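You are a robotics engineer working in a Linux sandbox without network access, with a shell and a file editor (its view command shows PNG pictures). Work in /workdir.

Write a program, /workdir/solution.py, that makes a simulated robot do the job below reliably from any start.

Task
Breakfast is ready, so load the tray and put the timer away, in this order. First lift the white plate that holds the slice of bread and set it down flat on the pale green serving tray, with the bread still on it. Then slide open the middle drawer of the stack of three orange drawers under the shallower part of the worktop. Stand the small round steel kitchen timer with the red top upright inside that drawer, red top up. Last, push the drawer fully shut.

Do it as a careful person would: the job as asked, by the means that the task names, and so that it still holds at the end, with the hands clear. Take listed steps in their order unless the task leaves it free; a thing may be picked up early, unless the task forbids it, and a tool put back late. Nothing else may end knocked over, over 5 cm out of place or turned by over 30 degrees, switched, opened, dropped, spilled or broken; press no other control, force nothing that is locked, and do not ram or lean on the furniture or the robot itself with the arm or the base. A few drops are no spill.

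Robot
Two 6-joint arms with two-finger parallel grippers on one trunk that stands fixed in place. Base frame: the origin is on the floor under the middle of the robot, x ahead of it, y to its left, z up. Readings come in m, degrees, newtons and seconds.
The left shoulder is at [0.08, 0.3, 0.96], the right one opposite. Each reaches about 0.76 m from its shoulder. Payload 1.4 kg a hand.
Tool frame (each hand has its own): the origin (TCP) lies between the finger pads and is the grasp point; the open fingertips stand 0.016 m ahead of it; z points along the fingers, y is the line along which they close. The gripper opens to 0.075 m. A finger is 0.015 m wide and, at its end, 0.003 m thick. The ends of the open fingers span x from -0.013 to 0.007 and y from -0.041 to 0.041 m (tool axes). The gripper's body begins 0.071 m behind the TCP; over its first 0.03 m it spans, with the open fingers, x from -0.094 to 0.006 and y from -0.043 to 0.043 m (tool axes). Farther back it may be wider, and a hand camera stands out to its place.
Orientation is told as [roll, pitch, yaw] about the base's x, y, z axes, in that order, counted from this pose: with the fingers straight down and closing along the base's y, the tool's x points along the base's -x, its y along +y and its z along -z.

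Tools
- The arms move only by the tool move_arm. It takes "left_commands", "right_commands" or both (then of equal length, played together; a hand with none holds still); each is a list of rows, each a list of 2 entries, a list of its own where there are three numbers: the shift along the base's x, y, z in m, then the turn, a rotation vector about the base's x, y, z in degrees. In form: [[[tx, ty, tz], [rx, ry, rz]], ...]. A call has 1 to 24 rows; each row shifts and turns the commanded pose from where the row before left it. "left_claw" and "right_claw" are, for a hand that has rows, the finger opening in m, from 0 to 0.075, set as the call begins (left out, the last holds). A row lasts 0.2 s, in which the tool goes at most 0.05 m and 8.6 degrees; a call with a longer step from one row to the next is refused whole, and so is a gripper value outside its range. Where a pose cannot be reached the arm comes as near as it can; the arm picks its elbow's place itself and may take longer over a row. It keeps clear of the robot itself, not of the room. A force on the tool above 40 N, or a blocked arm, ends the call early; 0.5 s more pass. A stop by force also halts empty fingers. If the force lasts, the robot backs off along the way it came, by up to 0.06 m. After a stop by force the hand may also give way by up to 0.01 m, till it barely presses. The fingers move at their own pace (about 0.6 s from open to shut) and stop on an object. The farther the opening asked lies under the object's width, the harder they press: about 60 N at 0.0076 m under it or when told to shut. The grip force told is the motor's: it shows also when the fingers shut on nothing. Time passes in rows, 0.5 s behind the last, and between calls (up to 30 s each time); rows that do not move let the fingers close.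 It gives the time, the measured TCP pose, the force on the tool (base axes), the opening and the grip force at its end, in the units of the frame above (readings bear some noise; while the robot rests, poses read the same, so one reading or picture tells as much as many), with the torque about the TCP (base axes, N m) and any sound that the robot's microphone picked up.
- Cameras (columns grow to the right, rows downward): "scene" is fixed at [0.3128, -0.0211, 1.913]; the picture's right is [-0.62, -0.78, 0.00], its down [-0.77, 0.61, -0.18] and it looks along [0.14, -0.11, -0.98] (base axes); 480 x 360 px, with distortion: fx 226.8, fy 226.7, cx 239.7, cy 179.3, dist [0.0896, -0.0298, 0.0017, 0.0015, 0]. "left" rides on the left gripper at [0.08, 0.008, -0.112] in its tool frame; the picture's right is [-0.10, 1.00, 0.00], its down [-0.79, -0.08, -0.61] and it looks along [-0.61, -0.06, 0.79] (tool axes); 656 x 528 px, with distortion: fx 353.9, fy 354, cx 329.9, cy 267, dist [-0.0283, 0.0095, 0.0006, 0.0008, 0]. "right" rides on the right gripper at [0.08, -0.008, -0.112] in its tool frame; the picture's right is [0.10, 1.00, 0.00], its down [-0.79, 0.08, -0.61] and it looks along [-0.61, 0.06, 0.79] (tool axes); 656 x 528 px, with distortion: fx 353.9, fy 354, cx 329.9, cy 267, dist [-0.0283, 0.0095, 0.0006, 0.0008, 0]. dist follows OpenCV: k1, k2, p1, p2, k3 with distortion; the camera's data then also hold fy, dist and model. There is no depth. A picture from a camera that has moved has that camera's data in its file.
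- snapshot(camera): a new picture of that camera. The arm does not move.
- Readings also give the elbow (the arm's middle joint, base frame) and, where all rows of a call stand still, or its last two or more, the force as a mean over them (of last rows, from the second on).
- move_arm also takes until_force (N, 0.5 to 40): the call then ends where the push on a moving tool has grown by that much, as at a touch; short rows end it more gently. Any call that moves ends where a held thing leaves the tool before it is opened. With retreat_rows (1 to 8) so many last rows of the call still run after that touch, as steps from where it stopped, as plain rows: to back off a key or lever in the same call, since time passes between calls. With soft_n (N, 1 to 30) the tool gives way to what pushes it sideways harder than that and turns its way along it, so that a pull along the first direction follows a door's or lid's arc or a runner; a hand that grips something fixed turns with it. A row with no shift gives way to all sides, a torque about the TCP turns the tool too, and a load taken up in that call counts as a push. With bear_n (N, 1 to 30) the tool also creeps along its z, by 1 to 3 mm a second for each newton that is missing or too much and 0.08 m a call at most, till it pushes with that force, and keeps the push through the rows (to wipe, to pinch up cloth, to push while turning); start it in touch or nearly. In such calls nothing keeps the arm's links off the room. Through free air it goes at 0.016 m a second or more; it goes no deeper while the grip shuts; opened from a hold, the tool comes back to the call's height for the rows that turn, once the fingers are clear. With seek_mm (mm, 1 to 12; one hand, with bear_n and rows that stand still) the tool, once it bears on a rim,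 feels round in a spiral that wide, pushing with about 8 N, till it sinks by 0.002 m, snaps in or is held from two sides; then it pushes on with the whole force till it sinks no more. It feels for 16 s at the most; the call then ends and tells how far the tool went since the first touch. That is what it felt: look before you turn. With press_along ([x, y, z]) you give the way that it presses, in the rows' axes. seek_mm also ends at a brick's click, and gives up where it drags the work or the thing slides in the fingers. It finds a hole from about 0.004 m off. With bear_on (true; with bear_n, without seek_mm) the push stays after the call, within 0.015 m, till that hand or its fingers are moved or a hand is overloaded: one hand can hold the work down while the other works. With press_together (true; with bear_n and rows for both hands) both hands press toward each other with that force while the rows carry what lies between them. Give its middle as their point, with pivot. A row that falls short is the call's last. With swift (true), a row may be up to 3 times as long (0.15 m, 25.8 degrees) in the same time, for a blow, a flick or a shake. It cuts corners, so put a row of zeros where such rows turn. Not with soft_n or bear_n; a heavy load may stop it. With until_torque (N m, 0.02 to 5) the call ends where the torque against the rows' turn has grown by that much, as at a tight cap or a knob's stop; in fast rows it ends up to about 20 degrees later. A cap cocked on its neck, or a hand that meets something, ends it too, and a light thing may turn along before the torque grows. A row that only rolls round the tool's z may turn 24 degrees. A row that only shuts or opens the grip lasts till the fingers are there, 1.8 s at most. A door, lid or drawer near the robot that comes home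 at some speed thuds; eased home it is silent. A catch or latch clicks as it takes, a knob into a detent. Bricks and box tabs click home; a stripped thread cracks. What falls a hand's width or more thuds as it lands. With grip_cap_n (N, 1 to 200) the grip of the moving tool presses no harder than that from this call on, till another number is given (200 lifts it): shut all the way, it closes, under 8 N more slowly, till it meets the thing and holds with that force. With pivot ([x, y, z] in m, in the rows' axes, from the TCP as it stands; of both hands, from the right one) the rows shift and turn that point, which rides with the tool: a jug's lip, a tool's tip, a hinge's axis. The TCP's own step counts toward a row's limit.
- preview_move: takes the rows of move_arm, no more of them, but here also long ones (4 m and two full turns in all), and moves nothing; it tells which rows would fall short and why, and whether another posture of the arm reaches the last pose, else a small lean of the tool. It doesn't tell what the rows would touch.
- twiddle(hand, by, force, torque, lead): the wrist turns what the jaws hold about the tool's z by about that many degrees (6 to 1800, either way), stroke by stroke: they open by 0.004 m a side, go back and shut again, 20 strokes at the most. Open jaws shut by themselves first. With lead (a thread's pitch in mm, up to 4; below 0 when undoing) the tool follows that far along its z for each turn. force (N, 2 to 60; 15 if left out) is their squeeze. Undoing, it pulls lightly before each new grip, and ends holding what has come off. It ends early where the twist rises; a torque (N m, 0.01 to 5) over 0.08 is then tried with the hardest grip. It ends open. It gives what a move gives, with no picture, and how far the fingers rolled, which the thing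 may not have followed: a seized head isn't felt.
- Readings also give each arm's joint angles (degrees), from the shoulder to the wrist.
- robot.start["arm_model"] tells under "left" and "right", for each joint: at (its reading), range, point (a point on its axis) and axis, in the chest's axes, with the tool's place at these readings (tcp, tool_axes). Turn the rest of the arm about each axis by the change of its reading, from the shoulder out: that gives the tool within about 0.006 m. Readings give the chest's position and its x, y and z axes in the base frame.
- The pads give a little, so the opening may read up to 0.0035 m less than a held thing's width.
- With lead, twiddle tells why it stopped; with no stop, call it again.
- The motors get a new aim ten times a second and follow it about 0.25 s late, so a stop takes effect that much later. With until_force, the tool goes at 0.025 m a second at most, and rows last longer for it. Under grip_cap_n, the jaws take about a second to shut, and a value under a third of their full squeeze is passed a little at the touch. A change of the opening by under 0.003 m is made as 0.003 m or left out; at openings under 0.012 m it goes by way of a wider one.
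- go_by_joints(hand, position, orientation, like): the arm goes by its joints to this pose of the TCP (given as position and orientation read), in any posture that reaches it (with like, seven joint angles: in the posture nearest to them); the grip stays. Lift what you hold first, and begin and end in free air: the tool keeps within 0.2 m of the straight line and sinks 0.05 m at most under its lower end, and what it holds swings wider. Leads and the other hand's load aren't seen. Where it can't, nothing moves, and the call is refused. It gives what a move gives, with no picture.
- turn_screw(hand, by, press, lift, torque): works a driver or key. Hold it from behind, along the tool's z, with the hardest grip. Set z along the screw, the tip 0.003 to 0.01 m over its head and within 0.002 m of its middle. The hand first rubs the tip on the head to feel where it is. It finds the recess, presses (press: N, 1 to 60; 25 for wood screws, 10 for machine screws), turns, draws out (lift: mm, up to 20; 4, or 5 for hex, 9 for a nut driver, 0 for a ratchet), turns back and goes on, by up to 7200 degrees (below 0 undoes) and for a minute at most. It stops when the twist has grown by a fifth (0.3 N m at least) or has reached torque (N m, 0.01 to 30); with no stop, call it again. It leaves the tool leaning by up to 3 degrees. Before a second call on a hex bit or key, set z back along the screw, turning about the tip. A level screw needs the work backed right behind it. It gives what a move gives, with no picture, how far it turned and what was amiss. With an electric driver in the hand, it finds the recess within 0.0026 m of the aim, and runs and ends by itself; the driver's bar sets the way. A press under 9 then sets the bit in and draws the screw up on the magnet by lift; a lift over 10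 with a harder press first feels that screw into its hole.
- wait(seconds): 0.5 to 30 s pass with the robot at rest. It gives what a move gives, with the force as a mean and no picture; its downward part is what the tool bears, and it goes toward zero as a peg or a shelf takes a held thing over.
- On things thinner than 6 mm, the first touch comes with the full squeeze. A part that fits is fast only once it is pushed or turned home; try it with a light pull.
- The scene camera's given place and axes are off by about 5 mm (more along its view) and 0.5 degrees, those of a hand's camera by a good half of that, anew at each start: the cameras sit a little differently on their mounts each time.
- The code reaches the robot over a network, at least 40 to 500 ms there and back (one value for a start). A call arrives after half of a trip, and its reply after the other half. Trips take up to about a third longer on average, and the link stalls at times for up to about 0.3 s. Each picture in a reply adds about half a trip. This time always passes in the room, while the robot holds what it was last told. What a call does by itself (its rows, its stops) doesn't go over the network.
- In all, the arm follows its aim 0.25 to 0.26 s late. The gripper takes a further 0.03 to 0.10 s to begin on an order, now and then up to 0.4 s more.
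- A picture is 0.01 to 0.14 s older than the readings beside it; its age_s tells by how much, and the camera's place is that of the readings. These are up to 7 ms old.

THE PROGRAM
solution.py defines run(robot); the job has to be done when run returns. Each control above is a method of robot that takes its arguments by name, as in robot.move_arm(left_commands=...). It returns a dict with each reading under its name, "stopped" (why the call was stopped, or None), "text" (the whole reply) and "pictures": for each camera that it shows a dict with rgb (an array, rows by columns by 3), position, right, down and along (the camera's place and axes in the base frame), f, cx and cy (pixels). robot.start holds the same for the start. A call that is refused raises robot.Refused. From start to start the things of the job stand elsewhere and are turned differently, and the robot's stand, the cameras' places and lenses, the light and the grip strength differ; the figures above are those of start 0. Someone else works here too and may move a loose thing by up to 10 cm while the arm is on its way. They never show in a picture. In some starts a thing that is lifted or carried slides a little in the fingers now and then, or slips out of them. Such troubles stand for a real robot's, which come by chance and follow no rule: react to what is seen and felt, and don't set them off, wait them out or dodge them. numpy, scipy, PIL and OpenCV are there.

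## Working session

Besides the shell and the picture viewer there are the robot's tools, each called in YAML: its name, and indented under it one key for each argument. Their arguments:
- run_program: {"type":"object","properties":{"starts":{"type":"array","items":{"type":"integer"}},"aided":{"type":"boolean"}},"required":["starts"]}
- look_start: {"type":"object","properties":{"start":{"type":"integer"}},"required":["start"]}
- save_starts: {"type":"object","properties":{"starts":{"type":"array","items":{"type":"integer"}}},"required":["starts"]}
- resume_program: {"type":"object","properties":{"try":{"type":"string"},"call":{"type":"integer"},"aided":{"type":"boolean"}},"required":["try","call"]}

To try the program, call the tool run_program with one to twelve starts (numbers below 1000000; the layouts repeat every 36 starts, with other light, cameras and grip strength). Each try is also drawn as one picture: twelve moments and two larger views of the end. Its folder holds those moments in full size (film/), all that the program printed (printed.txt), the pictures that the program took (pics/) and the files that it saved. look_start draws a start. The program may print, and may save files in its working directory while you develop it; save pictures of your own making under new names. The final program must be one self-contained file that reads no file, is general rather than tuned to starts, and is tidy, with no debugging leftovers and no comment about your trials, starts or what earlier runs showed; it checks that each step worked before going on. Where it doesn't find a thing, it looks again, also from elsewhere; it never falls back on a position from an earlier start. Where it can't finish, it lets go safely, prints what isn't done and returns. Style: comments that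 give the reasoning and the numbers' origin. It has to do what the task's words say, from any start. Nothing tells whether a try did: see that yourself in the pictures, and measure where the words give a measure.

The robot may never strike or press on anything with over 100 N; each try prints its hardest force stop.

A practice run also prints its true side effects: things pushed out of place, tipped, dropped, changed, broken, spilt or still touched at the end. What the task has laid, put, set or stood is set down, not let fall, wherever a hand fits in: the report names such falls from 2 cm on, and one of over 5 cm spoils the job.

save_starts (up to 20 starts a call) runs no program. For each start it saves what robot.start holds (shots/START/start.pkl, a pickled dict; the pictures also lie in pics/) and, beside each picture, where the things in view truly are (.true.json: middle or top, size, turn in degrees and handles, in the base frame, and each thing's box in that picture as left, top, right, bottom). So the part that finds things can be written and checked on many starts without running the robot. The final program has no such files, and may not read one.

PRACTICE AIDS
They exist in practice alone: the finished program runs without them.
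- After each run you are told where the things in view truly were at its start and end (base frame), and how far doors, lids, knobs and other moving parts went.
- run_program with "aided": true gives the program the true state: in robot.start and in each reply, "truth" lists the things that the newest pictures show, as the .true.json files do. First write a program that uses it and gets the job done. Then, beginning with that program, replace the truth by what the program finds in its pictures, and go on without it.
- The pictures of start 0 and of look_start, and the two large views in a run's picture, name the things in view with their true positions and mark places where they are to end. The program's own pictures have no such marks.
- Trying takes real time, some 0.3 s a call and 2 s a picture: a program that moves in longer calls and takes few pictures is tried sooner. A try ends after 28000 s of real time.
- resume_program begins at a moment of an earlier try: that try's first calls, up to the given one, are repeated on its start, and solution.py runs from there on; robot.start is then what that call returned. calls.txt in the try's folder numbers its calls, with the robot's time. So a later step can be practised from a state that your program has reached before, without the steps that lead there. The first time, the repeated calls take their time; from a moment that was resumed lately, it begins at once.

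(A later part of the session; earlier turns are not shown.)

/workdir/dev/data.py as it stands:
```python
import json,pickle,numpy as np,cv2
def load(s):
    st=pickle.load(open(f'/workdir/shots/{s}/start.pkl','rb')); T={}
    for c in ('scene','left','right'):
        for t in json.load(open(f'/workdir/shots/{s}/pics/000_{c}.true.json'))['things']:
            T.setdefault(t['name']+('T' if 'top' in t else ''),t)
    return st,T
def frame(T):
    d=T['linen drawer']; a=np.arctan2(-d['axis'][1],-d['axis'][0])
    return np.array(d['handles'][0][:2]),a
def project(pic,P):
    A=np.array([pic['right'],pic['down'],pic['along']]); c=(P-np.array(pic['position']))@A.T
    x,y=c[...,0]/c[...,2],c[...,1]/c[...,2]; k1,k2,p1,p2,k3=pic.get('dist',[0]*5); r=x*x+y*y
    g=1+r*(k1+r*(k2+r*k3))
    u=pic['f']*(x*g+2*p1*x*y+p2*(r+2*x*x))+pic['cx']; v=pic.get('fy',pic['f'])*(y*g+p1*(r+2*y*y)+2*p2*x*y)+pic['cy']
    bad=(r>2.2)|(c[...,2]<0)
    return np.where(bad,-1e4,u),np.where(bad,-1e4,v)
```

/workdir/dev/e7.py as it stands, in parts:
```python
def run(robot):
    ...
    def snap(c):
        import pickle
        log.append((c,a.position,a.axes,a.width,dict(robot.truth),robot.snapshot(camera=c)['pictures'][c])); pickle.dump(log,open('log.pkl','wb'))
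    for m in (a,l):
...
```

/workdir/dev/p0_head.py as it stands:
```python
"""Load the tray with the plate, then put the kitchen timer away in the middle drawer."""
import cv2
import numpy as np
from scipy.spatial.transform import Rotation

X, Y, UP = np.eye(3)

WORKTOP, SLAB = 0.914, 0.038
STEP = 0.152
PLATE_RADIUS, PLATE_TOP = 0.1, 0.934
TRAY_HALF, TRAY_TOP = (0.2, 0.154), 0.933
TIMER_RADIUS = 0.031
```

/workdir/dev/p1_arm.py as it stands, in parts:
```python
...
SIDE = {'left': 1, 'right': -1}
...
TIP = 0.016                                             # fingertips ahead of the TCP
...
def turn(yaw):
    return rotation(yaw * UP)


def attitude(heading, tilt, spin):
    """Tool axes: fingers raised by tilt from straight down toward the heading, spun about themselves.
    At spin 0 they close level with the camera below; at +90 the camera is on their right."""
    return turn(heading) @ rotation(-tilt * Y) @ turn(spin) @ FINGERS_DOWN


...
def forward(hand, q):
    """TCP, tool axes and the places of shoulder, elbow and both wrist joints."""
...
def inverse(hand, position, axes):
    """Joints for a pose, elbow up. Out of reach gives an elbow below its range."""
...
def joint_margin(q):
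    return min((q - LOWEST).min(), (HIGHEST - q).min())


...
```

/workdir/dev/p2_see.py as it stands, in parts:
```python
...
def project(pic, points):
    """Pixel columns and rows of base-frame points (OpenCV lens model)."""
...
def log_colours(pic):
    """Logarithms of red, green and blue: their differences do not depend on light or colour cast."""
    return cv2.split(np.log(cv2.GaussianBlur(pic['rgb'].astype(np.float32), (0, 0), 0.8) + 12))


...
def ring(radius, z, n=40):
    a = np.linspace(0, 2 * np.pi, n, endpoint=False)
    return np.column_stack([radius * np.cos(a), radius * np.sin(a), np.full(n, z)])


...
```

run_program:
  starts: [2,4]
  aided: true

```text
start 2: the program ran to its end; ended at 49 s after 33 calls; force stops 0; side effects: none; picture: runs/022_start2/film.png
truly, at the start (base frame, m): side plate middle [0.75, -0.06, 0.924], turned -90.0 degrees; serving tray top [0.775, -0.344, 0.917], turned -1.0 degrees; linen drawer middle [0.913, 0.342, 0.535], slid to 0.0 (shut 0.0, open 0.4); kitchen timer middle [0.595, 0.04, 0.931], turned -90.0 degrees; dial middle [0.595, 0.04, 0.962], turned to 0.0 degrees (shut 0.0, open 355.0); serving tray middle [0.775, -0.344, 0.923], turned -2.0 degrees; utensil drawer middle [0.757, -0.183, 0.767], slid to 0.0 (shut 0.0, open 0.4); slice of bread middle [0.749, -0.06, 0.927]
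truly, at the end (base frame, m): side plate middle [0.734, -0.338, 0.927], turned -114.0 degrees; serving tray top [0.776, -0.344, 0.917], turned -1.0 degrees; linen drawer middle [0.913, 0.342, 0.535], slid to 0.0 (shut 0.0, open 0.4); kitchen timer middle [0.595, 0.04, 0.931], turned -90.0 degrees; slice of bread middle [0.735, -0.338, 0.93]; serving tray middle [0.776, -0.344, 0.923], turned -2.0 degrees; utensil drawer middle [0.757, -0.183, 0.767], slid to 0.0 (shut 0.0, open 0.4); dial middle [0.595, 0.04, 0.962], turned to 0.0 degrees (shut 0.0, open 355.0); kettle switch middle [1.003, -0.337, 0.952], turned to 0.0 degrees (shut 0.0, open 14.0)
truly, parts that move: linen drawer slides from 0 (shut) to 400 (open) mm: 0 at the start, 0 to 0 on the way, 0 at the end; dial turns from 0 (shut) to 355 (open) degrees: 0 at the start, 0 to 0 on the way, 0 at the end; utensil drawer slides from 0 (shut) to 400 (open) mm: 0 at the start, 0 to 0 on the way, 0 at the end; tea drawer slides from 0 (shut) to 400 (open) mm: 0 at the start, 0 to 0 on the way, 0 at the end; kettle switch turns from 0 (shut) to 14 (open) degrees: 0 at the start, 0 to 0 on the way, 0 at the end
low [ 0.6321 -0.1111  0.9555] [-2.  3. -2.] pitch 23.3 w 0.0299 0.0 | [0.75, -0.06, 0.924] 0 br [-1.  0.  3.] sag [-0.5 -0.3  0.4  0.   0.2 -0.2]
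TOUCH 0.9141030011823136
rise [ 0.6338 -0.1146  0.9406] [-0. -1. -0.] pitch 23.3 w 0.0299 0.1 | [0.75, -0.06, 0.924] 0 br [-1.  0.  3.] sag [-0.4 -0.3  0.1 -0.2  0.1 -0.1]
in [ 0.6761 -0.097   0.9425] [ 0. -2.  2.] pitch 23.4 w 0.0302 0.1 | [0.75, -0.06, 0.924] 0 br [-1.  0.  3.] sag [-0.4 -0.3  0.1 -0.2  0.1 -0.1]
shut [ 0.6739 -0.1008  0.9351]  pitch 24.4 w 0.0043 50.6 | [0.752, -0.059, 0.925] 2 br [-1. -1.  3.] sag [-0.4 -0.3  0.1 -0.2  0.1 -0.1]
lift [ 0.6721 -0.1047  0.9433] [ -2.  -4. -12.] pitch 24.9 w 0.0043 51.6 | [0.749, -0.063, 0.929] 3 br [0. 0. 2.] sag [-0.2 -0.8 -0.2 -1.3  0.3 -0.1]
lift [ 0.6714 -0.1003  0.9705] [-3.  1. -5.] pitch 20.6 w 0.0043 50.6 | [0.75, -0.061, 0.963] 2 br [0. 0. 3.] sag [-0.2 -0.7 -0.8 -1.4 -0.  -0.5]
lift [ 0.6772 -0.1024  0.9837] [ 3. -2.  9.] pitch 16.1 w 0.0043 51.3 | [0.755, -0.061, 0.984] 6 br [ 0. -1.  3.] sag [-0.2 -0.6  0.1 -1.5  0.4 -0. ]
lift [ 0.6731 -0.1003  0.9742] [-1.  1. -1.] pitch 14.1 w 0.0043 50.5 | [0.75, -0.059, 0.978] 8 br [0. 0. 3.] sag [-0.1 -0.5 -0.1 -1.5 -0.3 -0.3]
over [ 0.6393 -0.3476  0.9723] [-1. -4. -3.] pitch 17.6 w 0.0043 51.0 | [0.729, -0.343, 0.97] 4 br [0. 0. 3.] sag [ 0.2 -0.6 -0.  -2.1  0.1 -0.3]
down [ 0.6396 -0.3413  0.9618] [-0.  3.  3.] pitch 16.9 w 0.0043 50.6 | [0.729, -0.339, 0.962] 5 br [0. 0. 3.] sag [ 0.2 -0.6 -0.  -2.1  0.1 -0.3]
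down [ 0.6396 -0.3447  0.9465] [-0. -1.  3.] pitch 16.2 w 0.0043 51.4 | [0.729, -0.34, 0.948] 6 br [0. 0. 3.] sag [ 0.2 -0.6 -0.  -2.1  0.1 -0.3]
down [ 0.6429 -0.3433  0.9475] [ 3.  1. 20.] pitch 13.5 w 0.0043 50.3 | [0.732, -0.339, 0.955] 9 br [-1.  0.  3.] sag [ 0.2 -0.6 -0.  -2.1  0.1 -0.3]
down [ 0.6463 -0.3445  0.9505] [ 6. -1. 39.] pitch 10.1 w 0.0043 51.1 | [0.735, -0.341, 0.964] 12 br [-1.  0.  3.] sag [ 0.2 -0.6 -0.  -2.1  0.1 -0.3]
unload [ 0.6441 -0.3439  0.9427]  pitch 18.5 w 0.0043 51.2 | [0.734, -0.338, 0.942] 4 br [-1.  0.  2.] sag [ 0.2 -0.6 -0.  -2.1  0.1 -0.3]
open [ 0.6468 -0.3439  0.9529]  pitch 17.0 w 0.0206 1.0 | [0.735, -0.338, 0.932] 6 br [2. 0. 2.] sag [ 0.2 -0.6 -0.  -2.1  0.1 -0.3]
back [ 0.6107 -0.3437  0.9774]  pitch 14.1 w 0.0203 0.0 | [0.734, -0.338, 0.927] 0 br [1. 0. 3.] sag [ 0.2 -0.6 -0.  -2.1  0.1 -0.3]
up [ 0.6105 -0.343   1.0408]  pitch 11.9 w 0.0203 0.0 | [0.734, -0.338, 0.927] 0 br [1. 0. 3.] sag [ 0.2  0.3 -0.1 -0.7  0.1 -0.3]

start 4: the program ran to its end; ended at 51 s after 34 calls; force stops 1, the hardest at 40 N; side effects: none; picture: runs/022_start4/film.png
truly, at the start (base frame, m): side plate middle [0.65, -0.26, 0.924], turned -90.0 degrees; serving tray top [0.643, -0.574, 0.917], turned 5.0 degrees; linen drawer middle [0.813, 0.142, 0.535], slid to 0.0 (shut 0.0, open 0.4); kitchen timer middle [0.495, -0.16, 0.931], turned -90.0 degrees; dial middle [0.495, -0.16, 0.962], turned to 0.0 degrees (shut 0.0, open 355.0); slice of bread middle [0.649, -0.26, 0.927]; disposal switch middle [0.63, 0.433, 0.77], turned to -7.0 degrees (shut -7.0, open 7.0); utensil drawer middle [0.657, -0.383, 0.767], slid to 0.0 (shut 0.0, open 0.4); serving tray middle [0.643, -0.574, 0.923], turned 4.0 degrees
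truly, at the end (base frame, m): side plate middle [0.597, -0.574, 0.927], turned -115.0 degrees; serving tray top [0.652, -0.577, 0.917], turned 5.0 degrees; linen drawer middle [0.813, 0.142, 0.535], slid to 0.0 (shut 0.0, open 0.4); kitchen timer middle [0.495, -0.16, 0.931], turned -90.0 degrees; slice of bread middle [0.597, -0.573, 0.93]; serving tray middle [0.652, -0.577, 0.923], turned 4.0 degrees; utensil drawer middle [0.657, -0.383, 0.767], slid to 0.0 (shut 0.0, open 0.4); dial middle [0.495, -0.16, 0.962], turned to 0.0 degrees (shut 0.0, open 355.0); kettle switch middle [0.903, -0.537, 0.952], turned to 0.0 degrees (shut 0.0, open 14.0); tea drawer middle [0.657, -0.89, 0.767], slid to 0.0 (shut 0.0, open 0.4)
truly, parts that move: linen drawer slides from 0 (shut) to 400 (open) mm: 0 at the start, 0 to 0 on the way, 0 at the end; dial turns from 0 (shut) to 355 (open) degrees: 0 at the start, 0 to 0 on the way, 0 at the end; disposal switch turns from -7 (shut) to 7 (open) degrees: -7 at the start, -7 to -7 on the way, -7 at the end; utensil drawer slides from 0 (shut) to 400 (open) mm: 0 at the start, 0 to 0 on the way, 0 at the end; kettle switch turns from 0 (shut) to 14 (open) degrees: 0 at the start, 0 to 0 on the way, 0 at the end; tea drawer slides from 0 (shut) to 400 (open) mm: 0 at the start, 0 to 0 on the way, 0 at the end; kitchen scale tare button slides from 0 (shut) to 2 (open) mm: -0 at the start, -0 to -0 on the way, -0 at the end
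 0.924] 0 br [-1.  0.  3.] sag [-0.  -0.1 -0.  -0.3 -0.1 -0. ]
  [11] STOP stopped in row 3 (right hand): the force on the tool passed its limit at 40 N (the readings are from after the
TOUCH 0.9174525281386844
rise [ 0.5342 -0.3134  0.9456] [-0.  1.  1.] pitch 23.3 w 0.03 0.1 | [0.65, -0.26, 0.924] 0 br [-1.  0.  3.] sag [-0.3  0.1 -0.  -0.5  0.3 -0.3]
in [ 0.5756 -0.2952  0.9415] [-0. -1. -3.] pitch 23.4 w 0.03 0.5 | [0.65, -0.26, 0.924] 0 br [-1.  0.  3.] sag [-0.3  0.1 -0.  -0.5  0.3 -0.3]
shut [ 0.5751 -0.296   0.9377]  pitch 23.2 w 0.0042 50.2 | [0.654, -0.258, 0.927] 3 br [0. 0. 3.] sag [-0.3  0.1 -0.  -0.5  0.3 -0.3]
lift [ 0.5732 -0.298   0.9475] [ -2.  -2. -10.] pitch 24.2 w 0.0042 50.7 | [0.651, -0.258, 0.931] 5 br [0. 0. 3.] sag [-0.  -0.7 -0.3 -0.8  0.2 -0.3]
lift [ 0.5747 -0.2963  0.978 ] [-0. -0.  0.] pitch 20.3 w 0.0042 51.0 | [0.653, -0.256, 0.967] 2 br [0. 0. 3.] sag [-0.  -0.5 -0.3 -1.5  0.3 -0.3]
lift [ 0.5745 -0.296   0.9789] [-1.  0.  1.] pitch 17.2 w 0.0042 51.3 | [0.654, -0.255, 0.974] 3 br [-1.  0.  2.] sag [-0.1 -0.1 -0.3 -2.1  0.5 -0.2]
lift [ 0.5754 -0.296   0.9772] [ 0.  0. -1.] pitch 13.8 w 0.0042 51.8 | [0.655, -0.254, 0.977] 6 br [-1. -1.  3.] sag [ 0.1 -0.4 -0.3 -1.7  0.1 -0.3]
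over [ 0.5086 -0.573   0.9783] [1. 1. 1.] pitch 17.0 w 0.0042 50.6 | [0.597, -0.568, 0.972] 3 br [0. 0. 2.] sag [-0.1 -0.3 -0.3 -1.7  0.1  0.1]
down [ 0.507  -0.5759  0.9605] [-1. -2. -1.] pitch 17.0 w 0.0042 51.5 | [0.596, -0.571, 0.954] 3 br [0. 0. 3.] sag [-0.1 -0.3 -0.3 -1.7  0.1  0.1]
down [ 0.5094 -0.5745  0.9533] [ 1. -1.  8.] pitch 15.9 w 0.0042 51.1 | [0.597, -0.572, 0.949] 4 br [0. 0. 3.] sag [-0.1 -0.3 -0.3 -1.7  0.1  0.1]
down [ 0.5121 -0.5759  0.9574] [ 4. -2. 28.] pitch 12.9 w 0.0042 50.8 | [0.601, -0.572, 0.959] 8 br [-1.  0.  3.] sag [-0.1 -0.3 -0.3 -1.7  0.1  0.1]
down [ 0.5157 -0.5776  0.9618] [ 8. -4. 48.] pitch 9.8 w 0.0042 51.0 | [0.604, -0.572, 0.969] 12 br [-2.  1.  3.] sag [-0.1 -0.3 -0.3 -1.7  0.1  0.1]
unload [ 0.5118 -0.5759  0.9469]  pitch 19.3 w 0.0042 51.5 | [0.6, -0.574, 0.937] 0 br [-2.  1.  3.] sag [-0.1 -0.3 -0.3 -1.7  0.1  0.1]
open [ 0.5137 -0.5777  0.9548]  pitch 18.2 w 0.0201 0.1 | [0.6, -0.574, 0.931] 5 br [0. 1. 3.] sag [-0.1 -0.3 -0.3 -1.7  0.1  0.1]
back [ 0.4772 -0.5789  0.9726]  pitch 17.5 w 0.0201 0.0 | [0.597, -0.574, 0.927] 0 br [0. 1. 3.] sag [-0.1 -0.3 -0.3 -1.7  0.1  0.1]
up [ 0.479  -0.581   1.0316]  pitch 16.1 w 0.0201 0.1 | [0.597, -0.574, 0.927] 0 br [0. 1. 3.] sag [ 0.1 -0.2  0.2 -0.5 -0.2  0.1]
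```

```bash
cd /workdir/dev; cat p0_head.py p1_arm.py p2_see.py > lib.py; cat > /tmp/a.py <<'E'
import sys,pickle; sys.path.insert(0,'/workdir/dev')
from lib import *
rows=[]
for r in ('022_start2','022_start4'):
    log=pickle.load(open(f'/workdir/runs/{r}/log.pkl','rb'))
    for c,p,R,w,T,pic in log[1:2]:
        im=pic['rgb'].copy(); red,g,b=log_colours(pic)
        f=lambda x,k: np.dstack([np.clip(128+k*(x-np.median(x[:200])),0,255)]*3).astype(np.uint8)
        u,v=project(pic,ring(0.1,0.934,60)+np.append(T['side plate']['centre'][:2],0))
        for x,y in zip(u,v): cv2.circle(im,(int(x),int(y)),1,(0,0,255),-1)
        rows.append(np.hstack([np.rot90(a[:300,130:560],-1) for a in (im[...,::-1],f(b,200),f(b-red,900))]))
cv2.imwrite('/workdir/pics/t.png',np.hstack(rows))
E
python3 /tmp/a.py
```

```text
(no output)
```

View /workdir/pics/t.png

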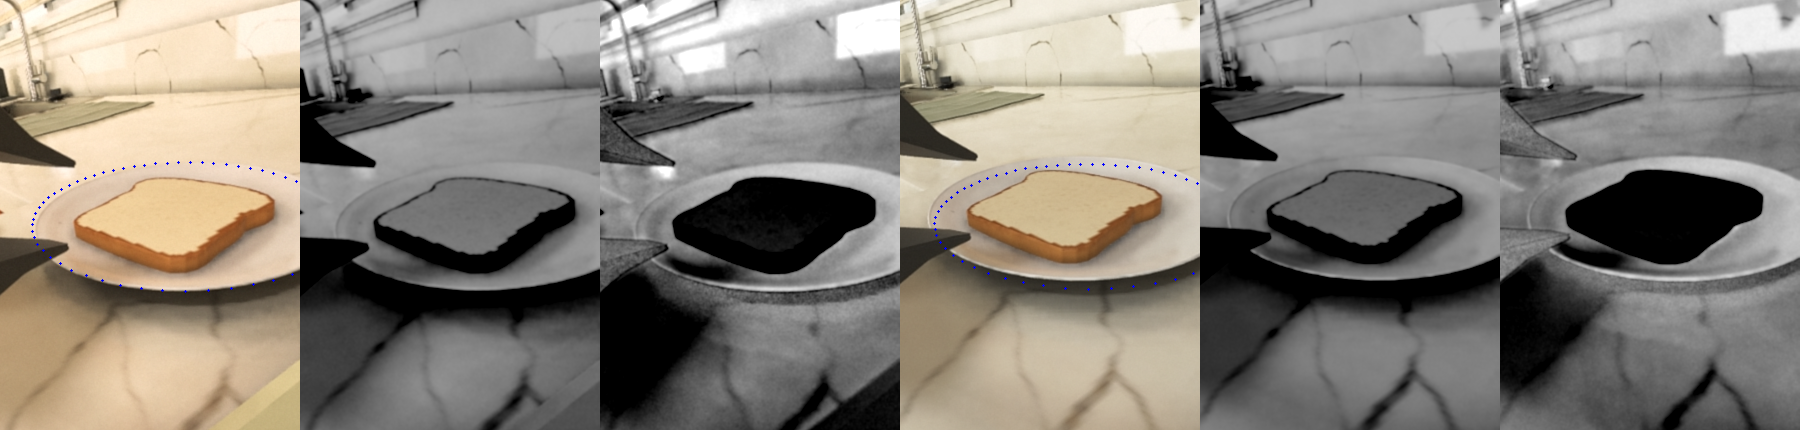

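```bash
cd /workdir/dev; cat > /tmp/a.py <<'E'
import sys,glob; sys.path.insert(0,'/workdir/dev')
from data import *
out=[]
for z in (0.84,0.89):
  ims=[]
  for s in (0,1,5,12,13,17,23,25,31,35,4,14,18):
    st,T=load(s); pic=st['pictures']['scene']
    X,Y=np.meshgrid(0.3-np.arange(275)*0.002,0.6-np.arange(600)*0.002,indexing='ij')
    u,v=project(pic,np.stack([X,Y,0*X+z],-1)); ims.append(cv2.remap(pic['rgb'].astype(np.float32),u.astype(np.float32),v.astype(np.float32),cv2.INTER_LINEAR,borderValue=(np.nan,)*3))
  m=np.nan_to_num(np.nanmean(ims,0)*1.5).clip(0,255).astype(np.uint8)[...,::-1].copy()
  for x in np.arange(-0.2,0.31,0.05): cv2.putText(m,'-%.2f'%x,(0,int((0.3-x)/0.002)+4),0,0.35,(255,0,0))
  for y in np.arange(-0.5,0.51,0.1): cv2.putText(m,'|%.1f'%y,(int((0.6-y)/0.002),272),0,0.35,(255,0,0))
  out.append(m)
cv2.imwrite('/workdir/pics/t.png',np.hstack(out))
E
python3 /tmp/a.py 2>/dev/null
```

```text
(no output)
```

View /workdir/pics/t.png

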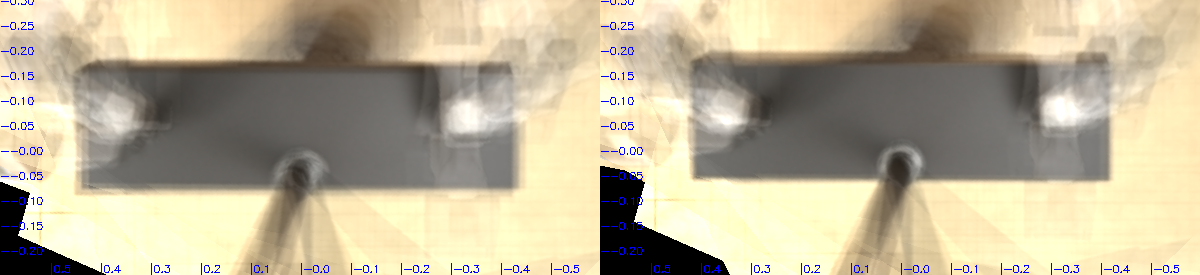

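```bash
cd /workdir/dev; cat > p3_plan.py <<'E'
# ---------------------------------------------------------------- keeping clear

# Balls (x, y, z, radius in the tool frame) round the gripper's body, the wrist motor and the camera.
HAND_BALLS = np.array([[x, y, -0.092, 0.028] for x in (-0.018, -0.07) for y in (-0.02, 0.02)]
                      + [[-0.044, 0, -0.13, 0.036], [0.08, 0, -0.122, 0.024], [0.03, 0, -0.125, 0.012]])


def box(origin, yaw, low, high):
    """A box between two corners given in a frame at origin, turned by yaw."""
    low, high = np.array(low), np.array(high)
    return np.append(origin[:2], 0) + turn(yaw) @ (low + high) / 2, turn(yaw), (high - low) / 2


# The robot's shoulder plate, its column and the camera's mast, as the scene camera shows them.
TRUNK = [box((0, 0), 0, (-0.06, -0.42, 0.86), (0.18, 0.42, 0.89)),
         box((0, 0), 0, (-0.05, -0.07, 0), (0.12, 0.07, 0.86)),
         box((0, 0), 0, (-0.05, -0.03, 0.89), (0.01, 0.03, 2))]


def clearance(hand, q, boxes, width=0.075, tips=False):
    """Least distance from the arm to the boxes. Fingertips are left out where they are meant to touch."""
    position, axes, (top, elbow, pitch, sway) = forward(hand, q)
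    fingers = [[-0.012, side * (width / 2 + 0.012), -0.052, 0.02] for side in (1, -1)]
    if tips:
        fingers += [[0, side * width / 2, 0, 0.02] for side in (1, 0, -1)]
    balls = np.vstack([HAND_BALLS, fingers])
    centres = np.vstack([position + balls[:, :3] @ axes.T, [sway, (top + 3 * elbow) / 4], np.linspace(elbow, pitch, 6)])
    radii = np.r_[balls[:, 3], 0.04, 0.04, 0.05, [0.04] * 5]
    return min((np.linalg.norm(np.maximum(np.abs((centres - middle) @ sides) - half, 0), axis=1) - radii).min()
               for middle, sides, half in boxes)


def room(hand, poses, boxes, width=0.075):
    """How much room the tightest of the poses has, in m; a degree left in a joint counts as 3 mm.
    More than 0.04 m is no better, and an arm nearly stretched is hard to steer."""
    least = 0.04
    for pose in poses:
        q = inverse(hand, *pose)
        least = min(least, 0.003 * joint_margin(q), 0.003 * (q[2] - 22))
        if least > -0.02:
            least = min(least, clearance(hand, q, boxes, width))
    return least


E
cat p0_head.py p1_arm.py p2_see.py p3_plan.py > lib.py
cat > /tmp/a.py <<'E'
import sys; sys.path.insert(0,'/workdir/dev')
from lib import *
import itertools
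stands={(0.678,0.192,0),(0.628,0.542,0),(0.728,0.342,0),(0.686,-0.202,-45),(0.628,0.142,0),(0.578,0.142,0),(0.728,0.242,0),(0.628,0.342,0)}
FRONT,MID=0.174,0.249
for hx,hy,a in sorted(stands):
    K=turn(a); o=np.array([hx,hy,0])-K@[0.176,0.249,0]
    at=lambda *v: o+K@v
    fixed=TRUNK+[box(o,a,(0,-2,0.876),(1,0,0.914)),box(o,a,(0.02,-2,0),(1,-0.01,0.876)),box(o,a,(STEP,0,0.876),(1,2,0.914)),box(o,a,(FRONT,0,0),(1,2,0.876))]
    def drawer(d): return [box(o,a,(FRONT-d,MID-0.21,0.39),(FRONT-d+0.021,MID+0.21,0.68)),box(o,a,(FRONT-d,MID-0.2,0.43),(FRONT,MID-0.18,0.66)),box(o,a,(FRONT-d,MID+0.18,0.43),(FRONT,MID+0.2,0.66))]
    h='right' if a else 'left'
    def hook(x,y,z,head,tilt,spin):
        R=attitude(a+head,tilt,spin); return at(x,y,z)-R@[0,-np.sign(spin)*0.0375,TIP],R
    res=[]
    for y,spin,head in itertools.product((-0.1,-0.05,0,0.05,0.1,0.15),(90,-90),(0,15,-15,30)):
        r=room(h,[hook(FRONT-0.04,MID+y,0.69,head,62,spin),hook(FRONT-0.02,MID+y,0.66,head,62,spin),hook(FRONT-0.05,MID+y,0.67,head,50,spin),hook(FRONT-0.12,MID+y,0.66,head,28,spin)],fixed)
        res.append((round(r,3),-abs(head),-abs(y),y,spin,head))
    res.sort(reverse=True); print((hx,hy,a),'hook',[x[:1]+x[3:] for x in res[:4]], 'best head0',max(x for x in res if x[5]==0))
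    _,_,_,y,spin,head=res[0]
    t=at(0.043,-0.053,0.936); az=np.degrees(np.arctan2(t[1]-0.3*SIDE[h],t[0]-0.06))
    th=min(th for th in range(24,70,2) if room(h,[(t,attitude(az,th,0))],TRUNK)>0.02)
    for d in (0.36,0.33,0.30,0.27):
        end=max((round(room(h,[hook(FRONT+0.021-d,MID+y,z,head,tl,spin) for z in (0.655,0.72)],fixed),3),tl) for tl in (-10,0,10,20))
        res=[]
        for x,yy,hd in itertools.product((0.09,0.07,0.05,0.03,0),(-0.1,-0.05,0,0.05,0.1),(-30,-15,0,15,30,45,60)):
            R=attitude(a+hd,th,0)
            res.append((round(room(h,[(at(x,MID+yy,z),R) for z in (0.474,0.55,0.63,0.72,0.85,0.98)],fixed+drawer(d)),3),-abs(hd),-abs(yy),x,yy,hd))
        r=max(res); print('    open',d,'end',end,'tilt',th,'place',r[0],r[3:])
E
python3 /tmp/a.py | sed 's/np.float64//g'
```

```text
(0.578, 0.142, 0) hook [(0.04, 0, -90, 0), (0.04, 0.05, -90, 0), (0.04, -0.05, -90, 0), (0.04, -0.1, -90, 0)] best head0 (0.04, 0, 0, 0, -90, 0)
    open 0.36 end ((0.002), -10) tilt 38 place 0.04 (0.09, 0, 0)
    open 0.33 end ((0.027), -10) tilt 38 place 0.04 (0.09, 0, 0)
    open 0.3 end ((0.04), 0) tilt 38 place 0.04 (0.07, 0, 45)
    open 0.27 end (0.04, 0) tilt 38 place 0.032 (0.05, 0.05, 60)
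(0.628, 0.142, 0) hook [(0.04, 0, -90, 0), (0.04, 0.05, 90, 0), (0.04, 0.05, -90, 0), (0.04, -0.05, -90, 0)] best head0 (0.04, 0, 0, 0, -90, 0)
    open 0.36 end (0.04, -10) tilt 44 place 0.04 (0.09, 0, 0)
    open 0.33 end (0.04, 0) tilt 44 place 0.04 (0.09, 0, 0)
    open 0.3 end (0.04, 10) tilt 44 place 0.04 (0.09, 0.05, 30)
    open 0.27 end (0.04, 20) tilt 44 place 0.033 (0.07, 0.1, 60)
(0.628, 0.342, 0) hook [(0.04, 0, 90, 0), (0.04, 0, -90, 0), (0.04, 0.05, 90, 0), (0.04, 0.05, -90, 0)] best head0 (0.04, 0, 0, 0, 90, 0)
    open 0.36 end (0.04, -10) tilt 24 place 0.04 (0.07, 0, 0)
    open 0.33 end (0.04, 0) tilt 24 place 0.04 (0.07, 0, 0)
    open 0.3 end (0.04, 10) tilt 24 place 0.04 (0.05, 0, 45)
    open 0.27 end (0.04, 10) tilt 24 place 0.04 (0.05, 0, 60)
(0.628, 0.542, 0) hook [(0.04, 0, 90, 0), (0.04, 0.05, 90, 0), (0.04, -0.05, 90, 0), (0.04, -0.1, 90, 0)] best head0 (0.04, 0, 0, 0, 90, 0)
    open 0.36 end (0.04, 0) tilt 24 place 0.04 (0.05, -0.05, 0)
    open 0.33 end (0.04, 20) tilt 24 place 0.04 (0.05, -0.05, 15)
    open 0.3 end (0.04, 20) tilt 24 place 0.038 (0.07, -0.05, 30)
    open 0.27 end (0.04, 20) tilt 24 place 0.03 (0.05, 0, 60)
(0.678, 0.192, 0) hook [(0.04, 0, 90, 0), (0.04, 0, -90, 0), (0.04, 0.05, 90, 0), (0.04, 0.05, -90, 0)] best head0 (0.04, 0, 0, 0, 90, 0)
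    open 0.36 end (0.04, -10) tilt 46 place 0.04 (0.07, 0, 0)
    open 0.33 end ((0.04), 10) tilt 46 place 0.04 (0.05, 0.05, 45)
    open 0.3 end (0.04, 20) tilt 46 place 0.036 (0.05, 0.1, 60)
    open 0.27 end (0.04, 20) tilt 46 place 0.019 (0.07, 0.1, 60)
(0.686, -0.202, -45) hook [(0.04, -0.1, 90, 0), (0.04, -0.05, 90, 15), (0.04, 0, 90, 30), ((0.039), -0.05, 90, 30)] best head0 (0.04, 0, -0.1, -0.1, 90, 0)
    open 0.36 end (0.04, 20) tilt 24 place 0.032 (0, -0.05, 30)
    open 0.33 end (0.04, 20) tilt 24 place 0.019 (0.03, -0.05, 45)
    open 0.3 end (0.04, 20) tilt 24 place 0.019 (0.03, -0.05, 45)
    open 0.27 end (0.04, 20) tilt 24 place 0.001 (0.07, -0.1, 15)
(0.728, 0.242, 0) hook [(0.04, 0, 90, 0), (0.04, 0, -90, 0), (0.04, 0.05, 90, 0), (0.04, 0.05, -90, 0)] best head0 (0.04, 0, 0, 0, 90, 0)
    open 0.36 end (0.04, 20) tilt 48 place 0.036 (0, 0.1, 60)
    open 0.33 end (0.04, 20) tilt 48 place 0.019 (0.03, 0.1, 60)
    open 0.3 end (0.04, 20) tilt 48 place 0.005 (0.03, 0.1, 60)
    open 0.27 end (0.04, 20) tilt 48 place -0.008 (0.03, 0.05, 60)
(0.728, 0.342, 0) hook [(0.04, 0, 90, 0), (0.04, 0, -90, 0), (0.04, 0.05, 90, 0), (0.04, 0.05, -90, 0)] best head0 (0.04, 0, 0, 0, 90, 0)
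    open 0.36 end (0.04, 20) tilt 36 place 0.04 (0.03, 0, 30)
    open 0.33 end (0.04, 20) tilt 36 place 0.038 (0, 0, 60)
    open 0.3 end (0.04, 20) tilt 36 place 0.015 (0.03, 0, 45)
    open 0.27 end (0.04, 20) tilt 36 place 0.011 (0.03, 0.05, 60)
```

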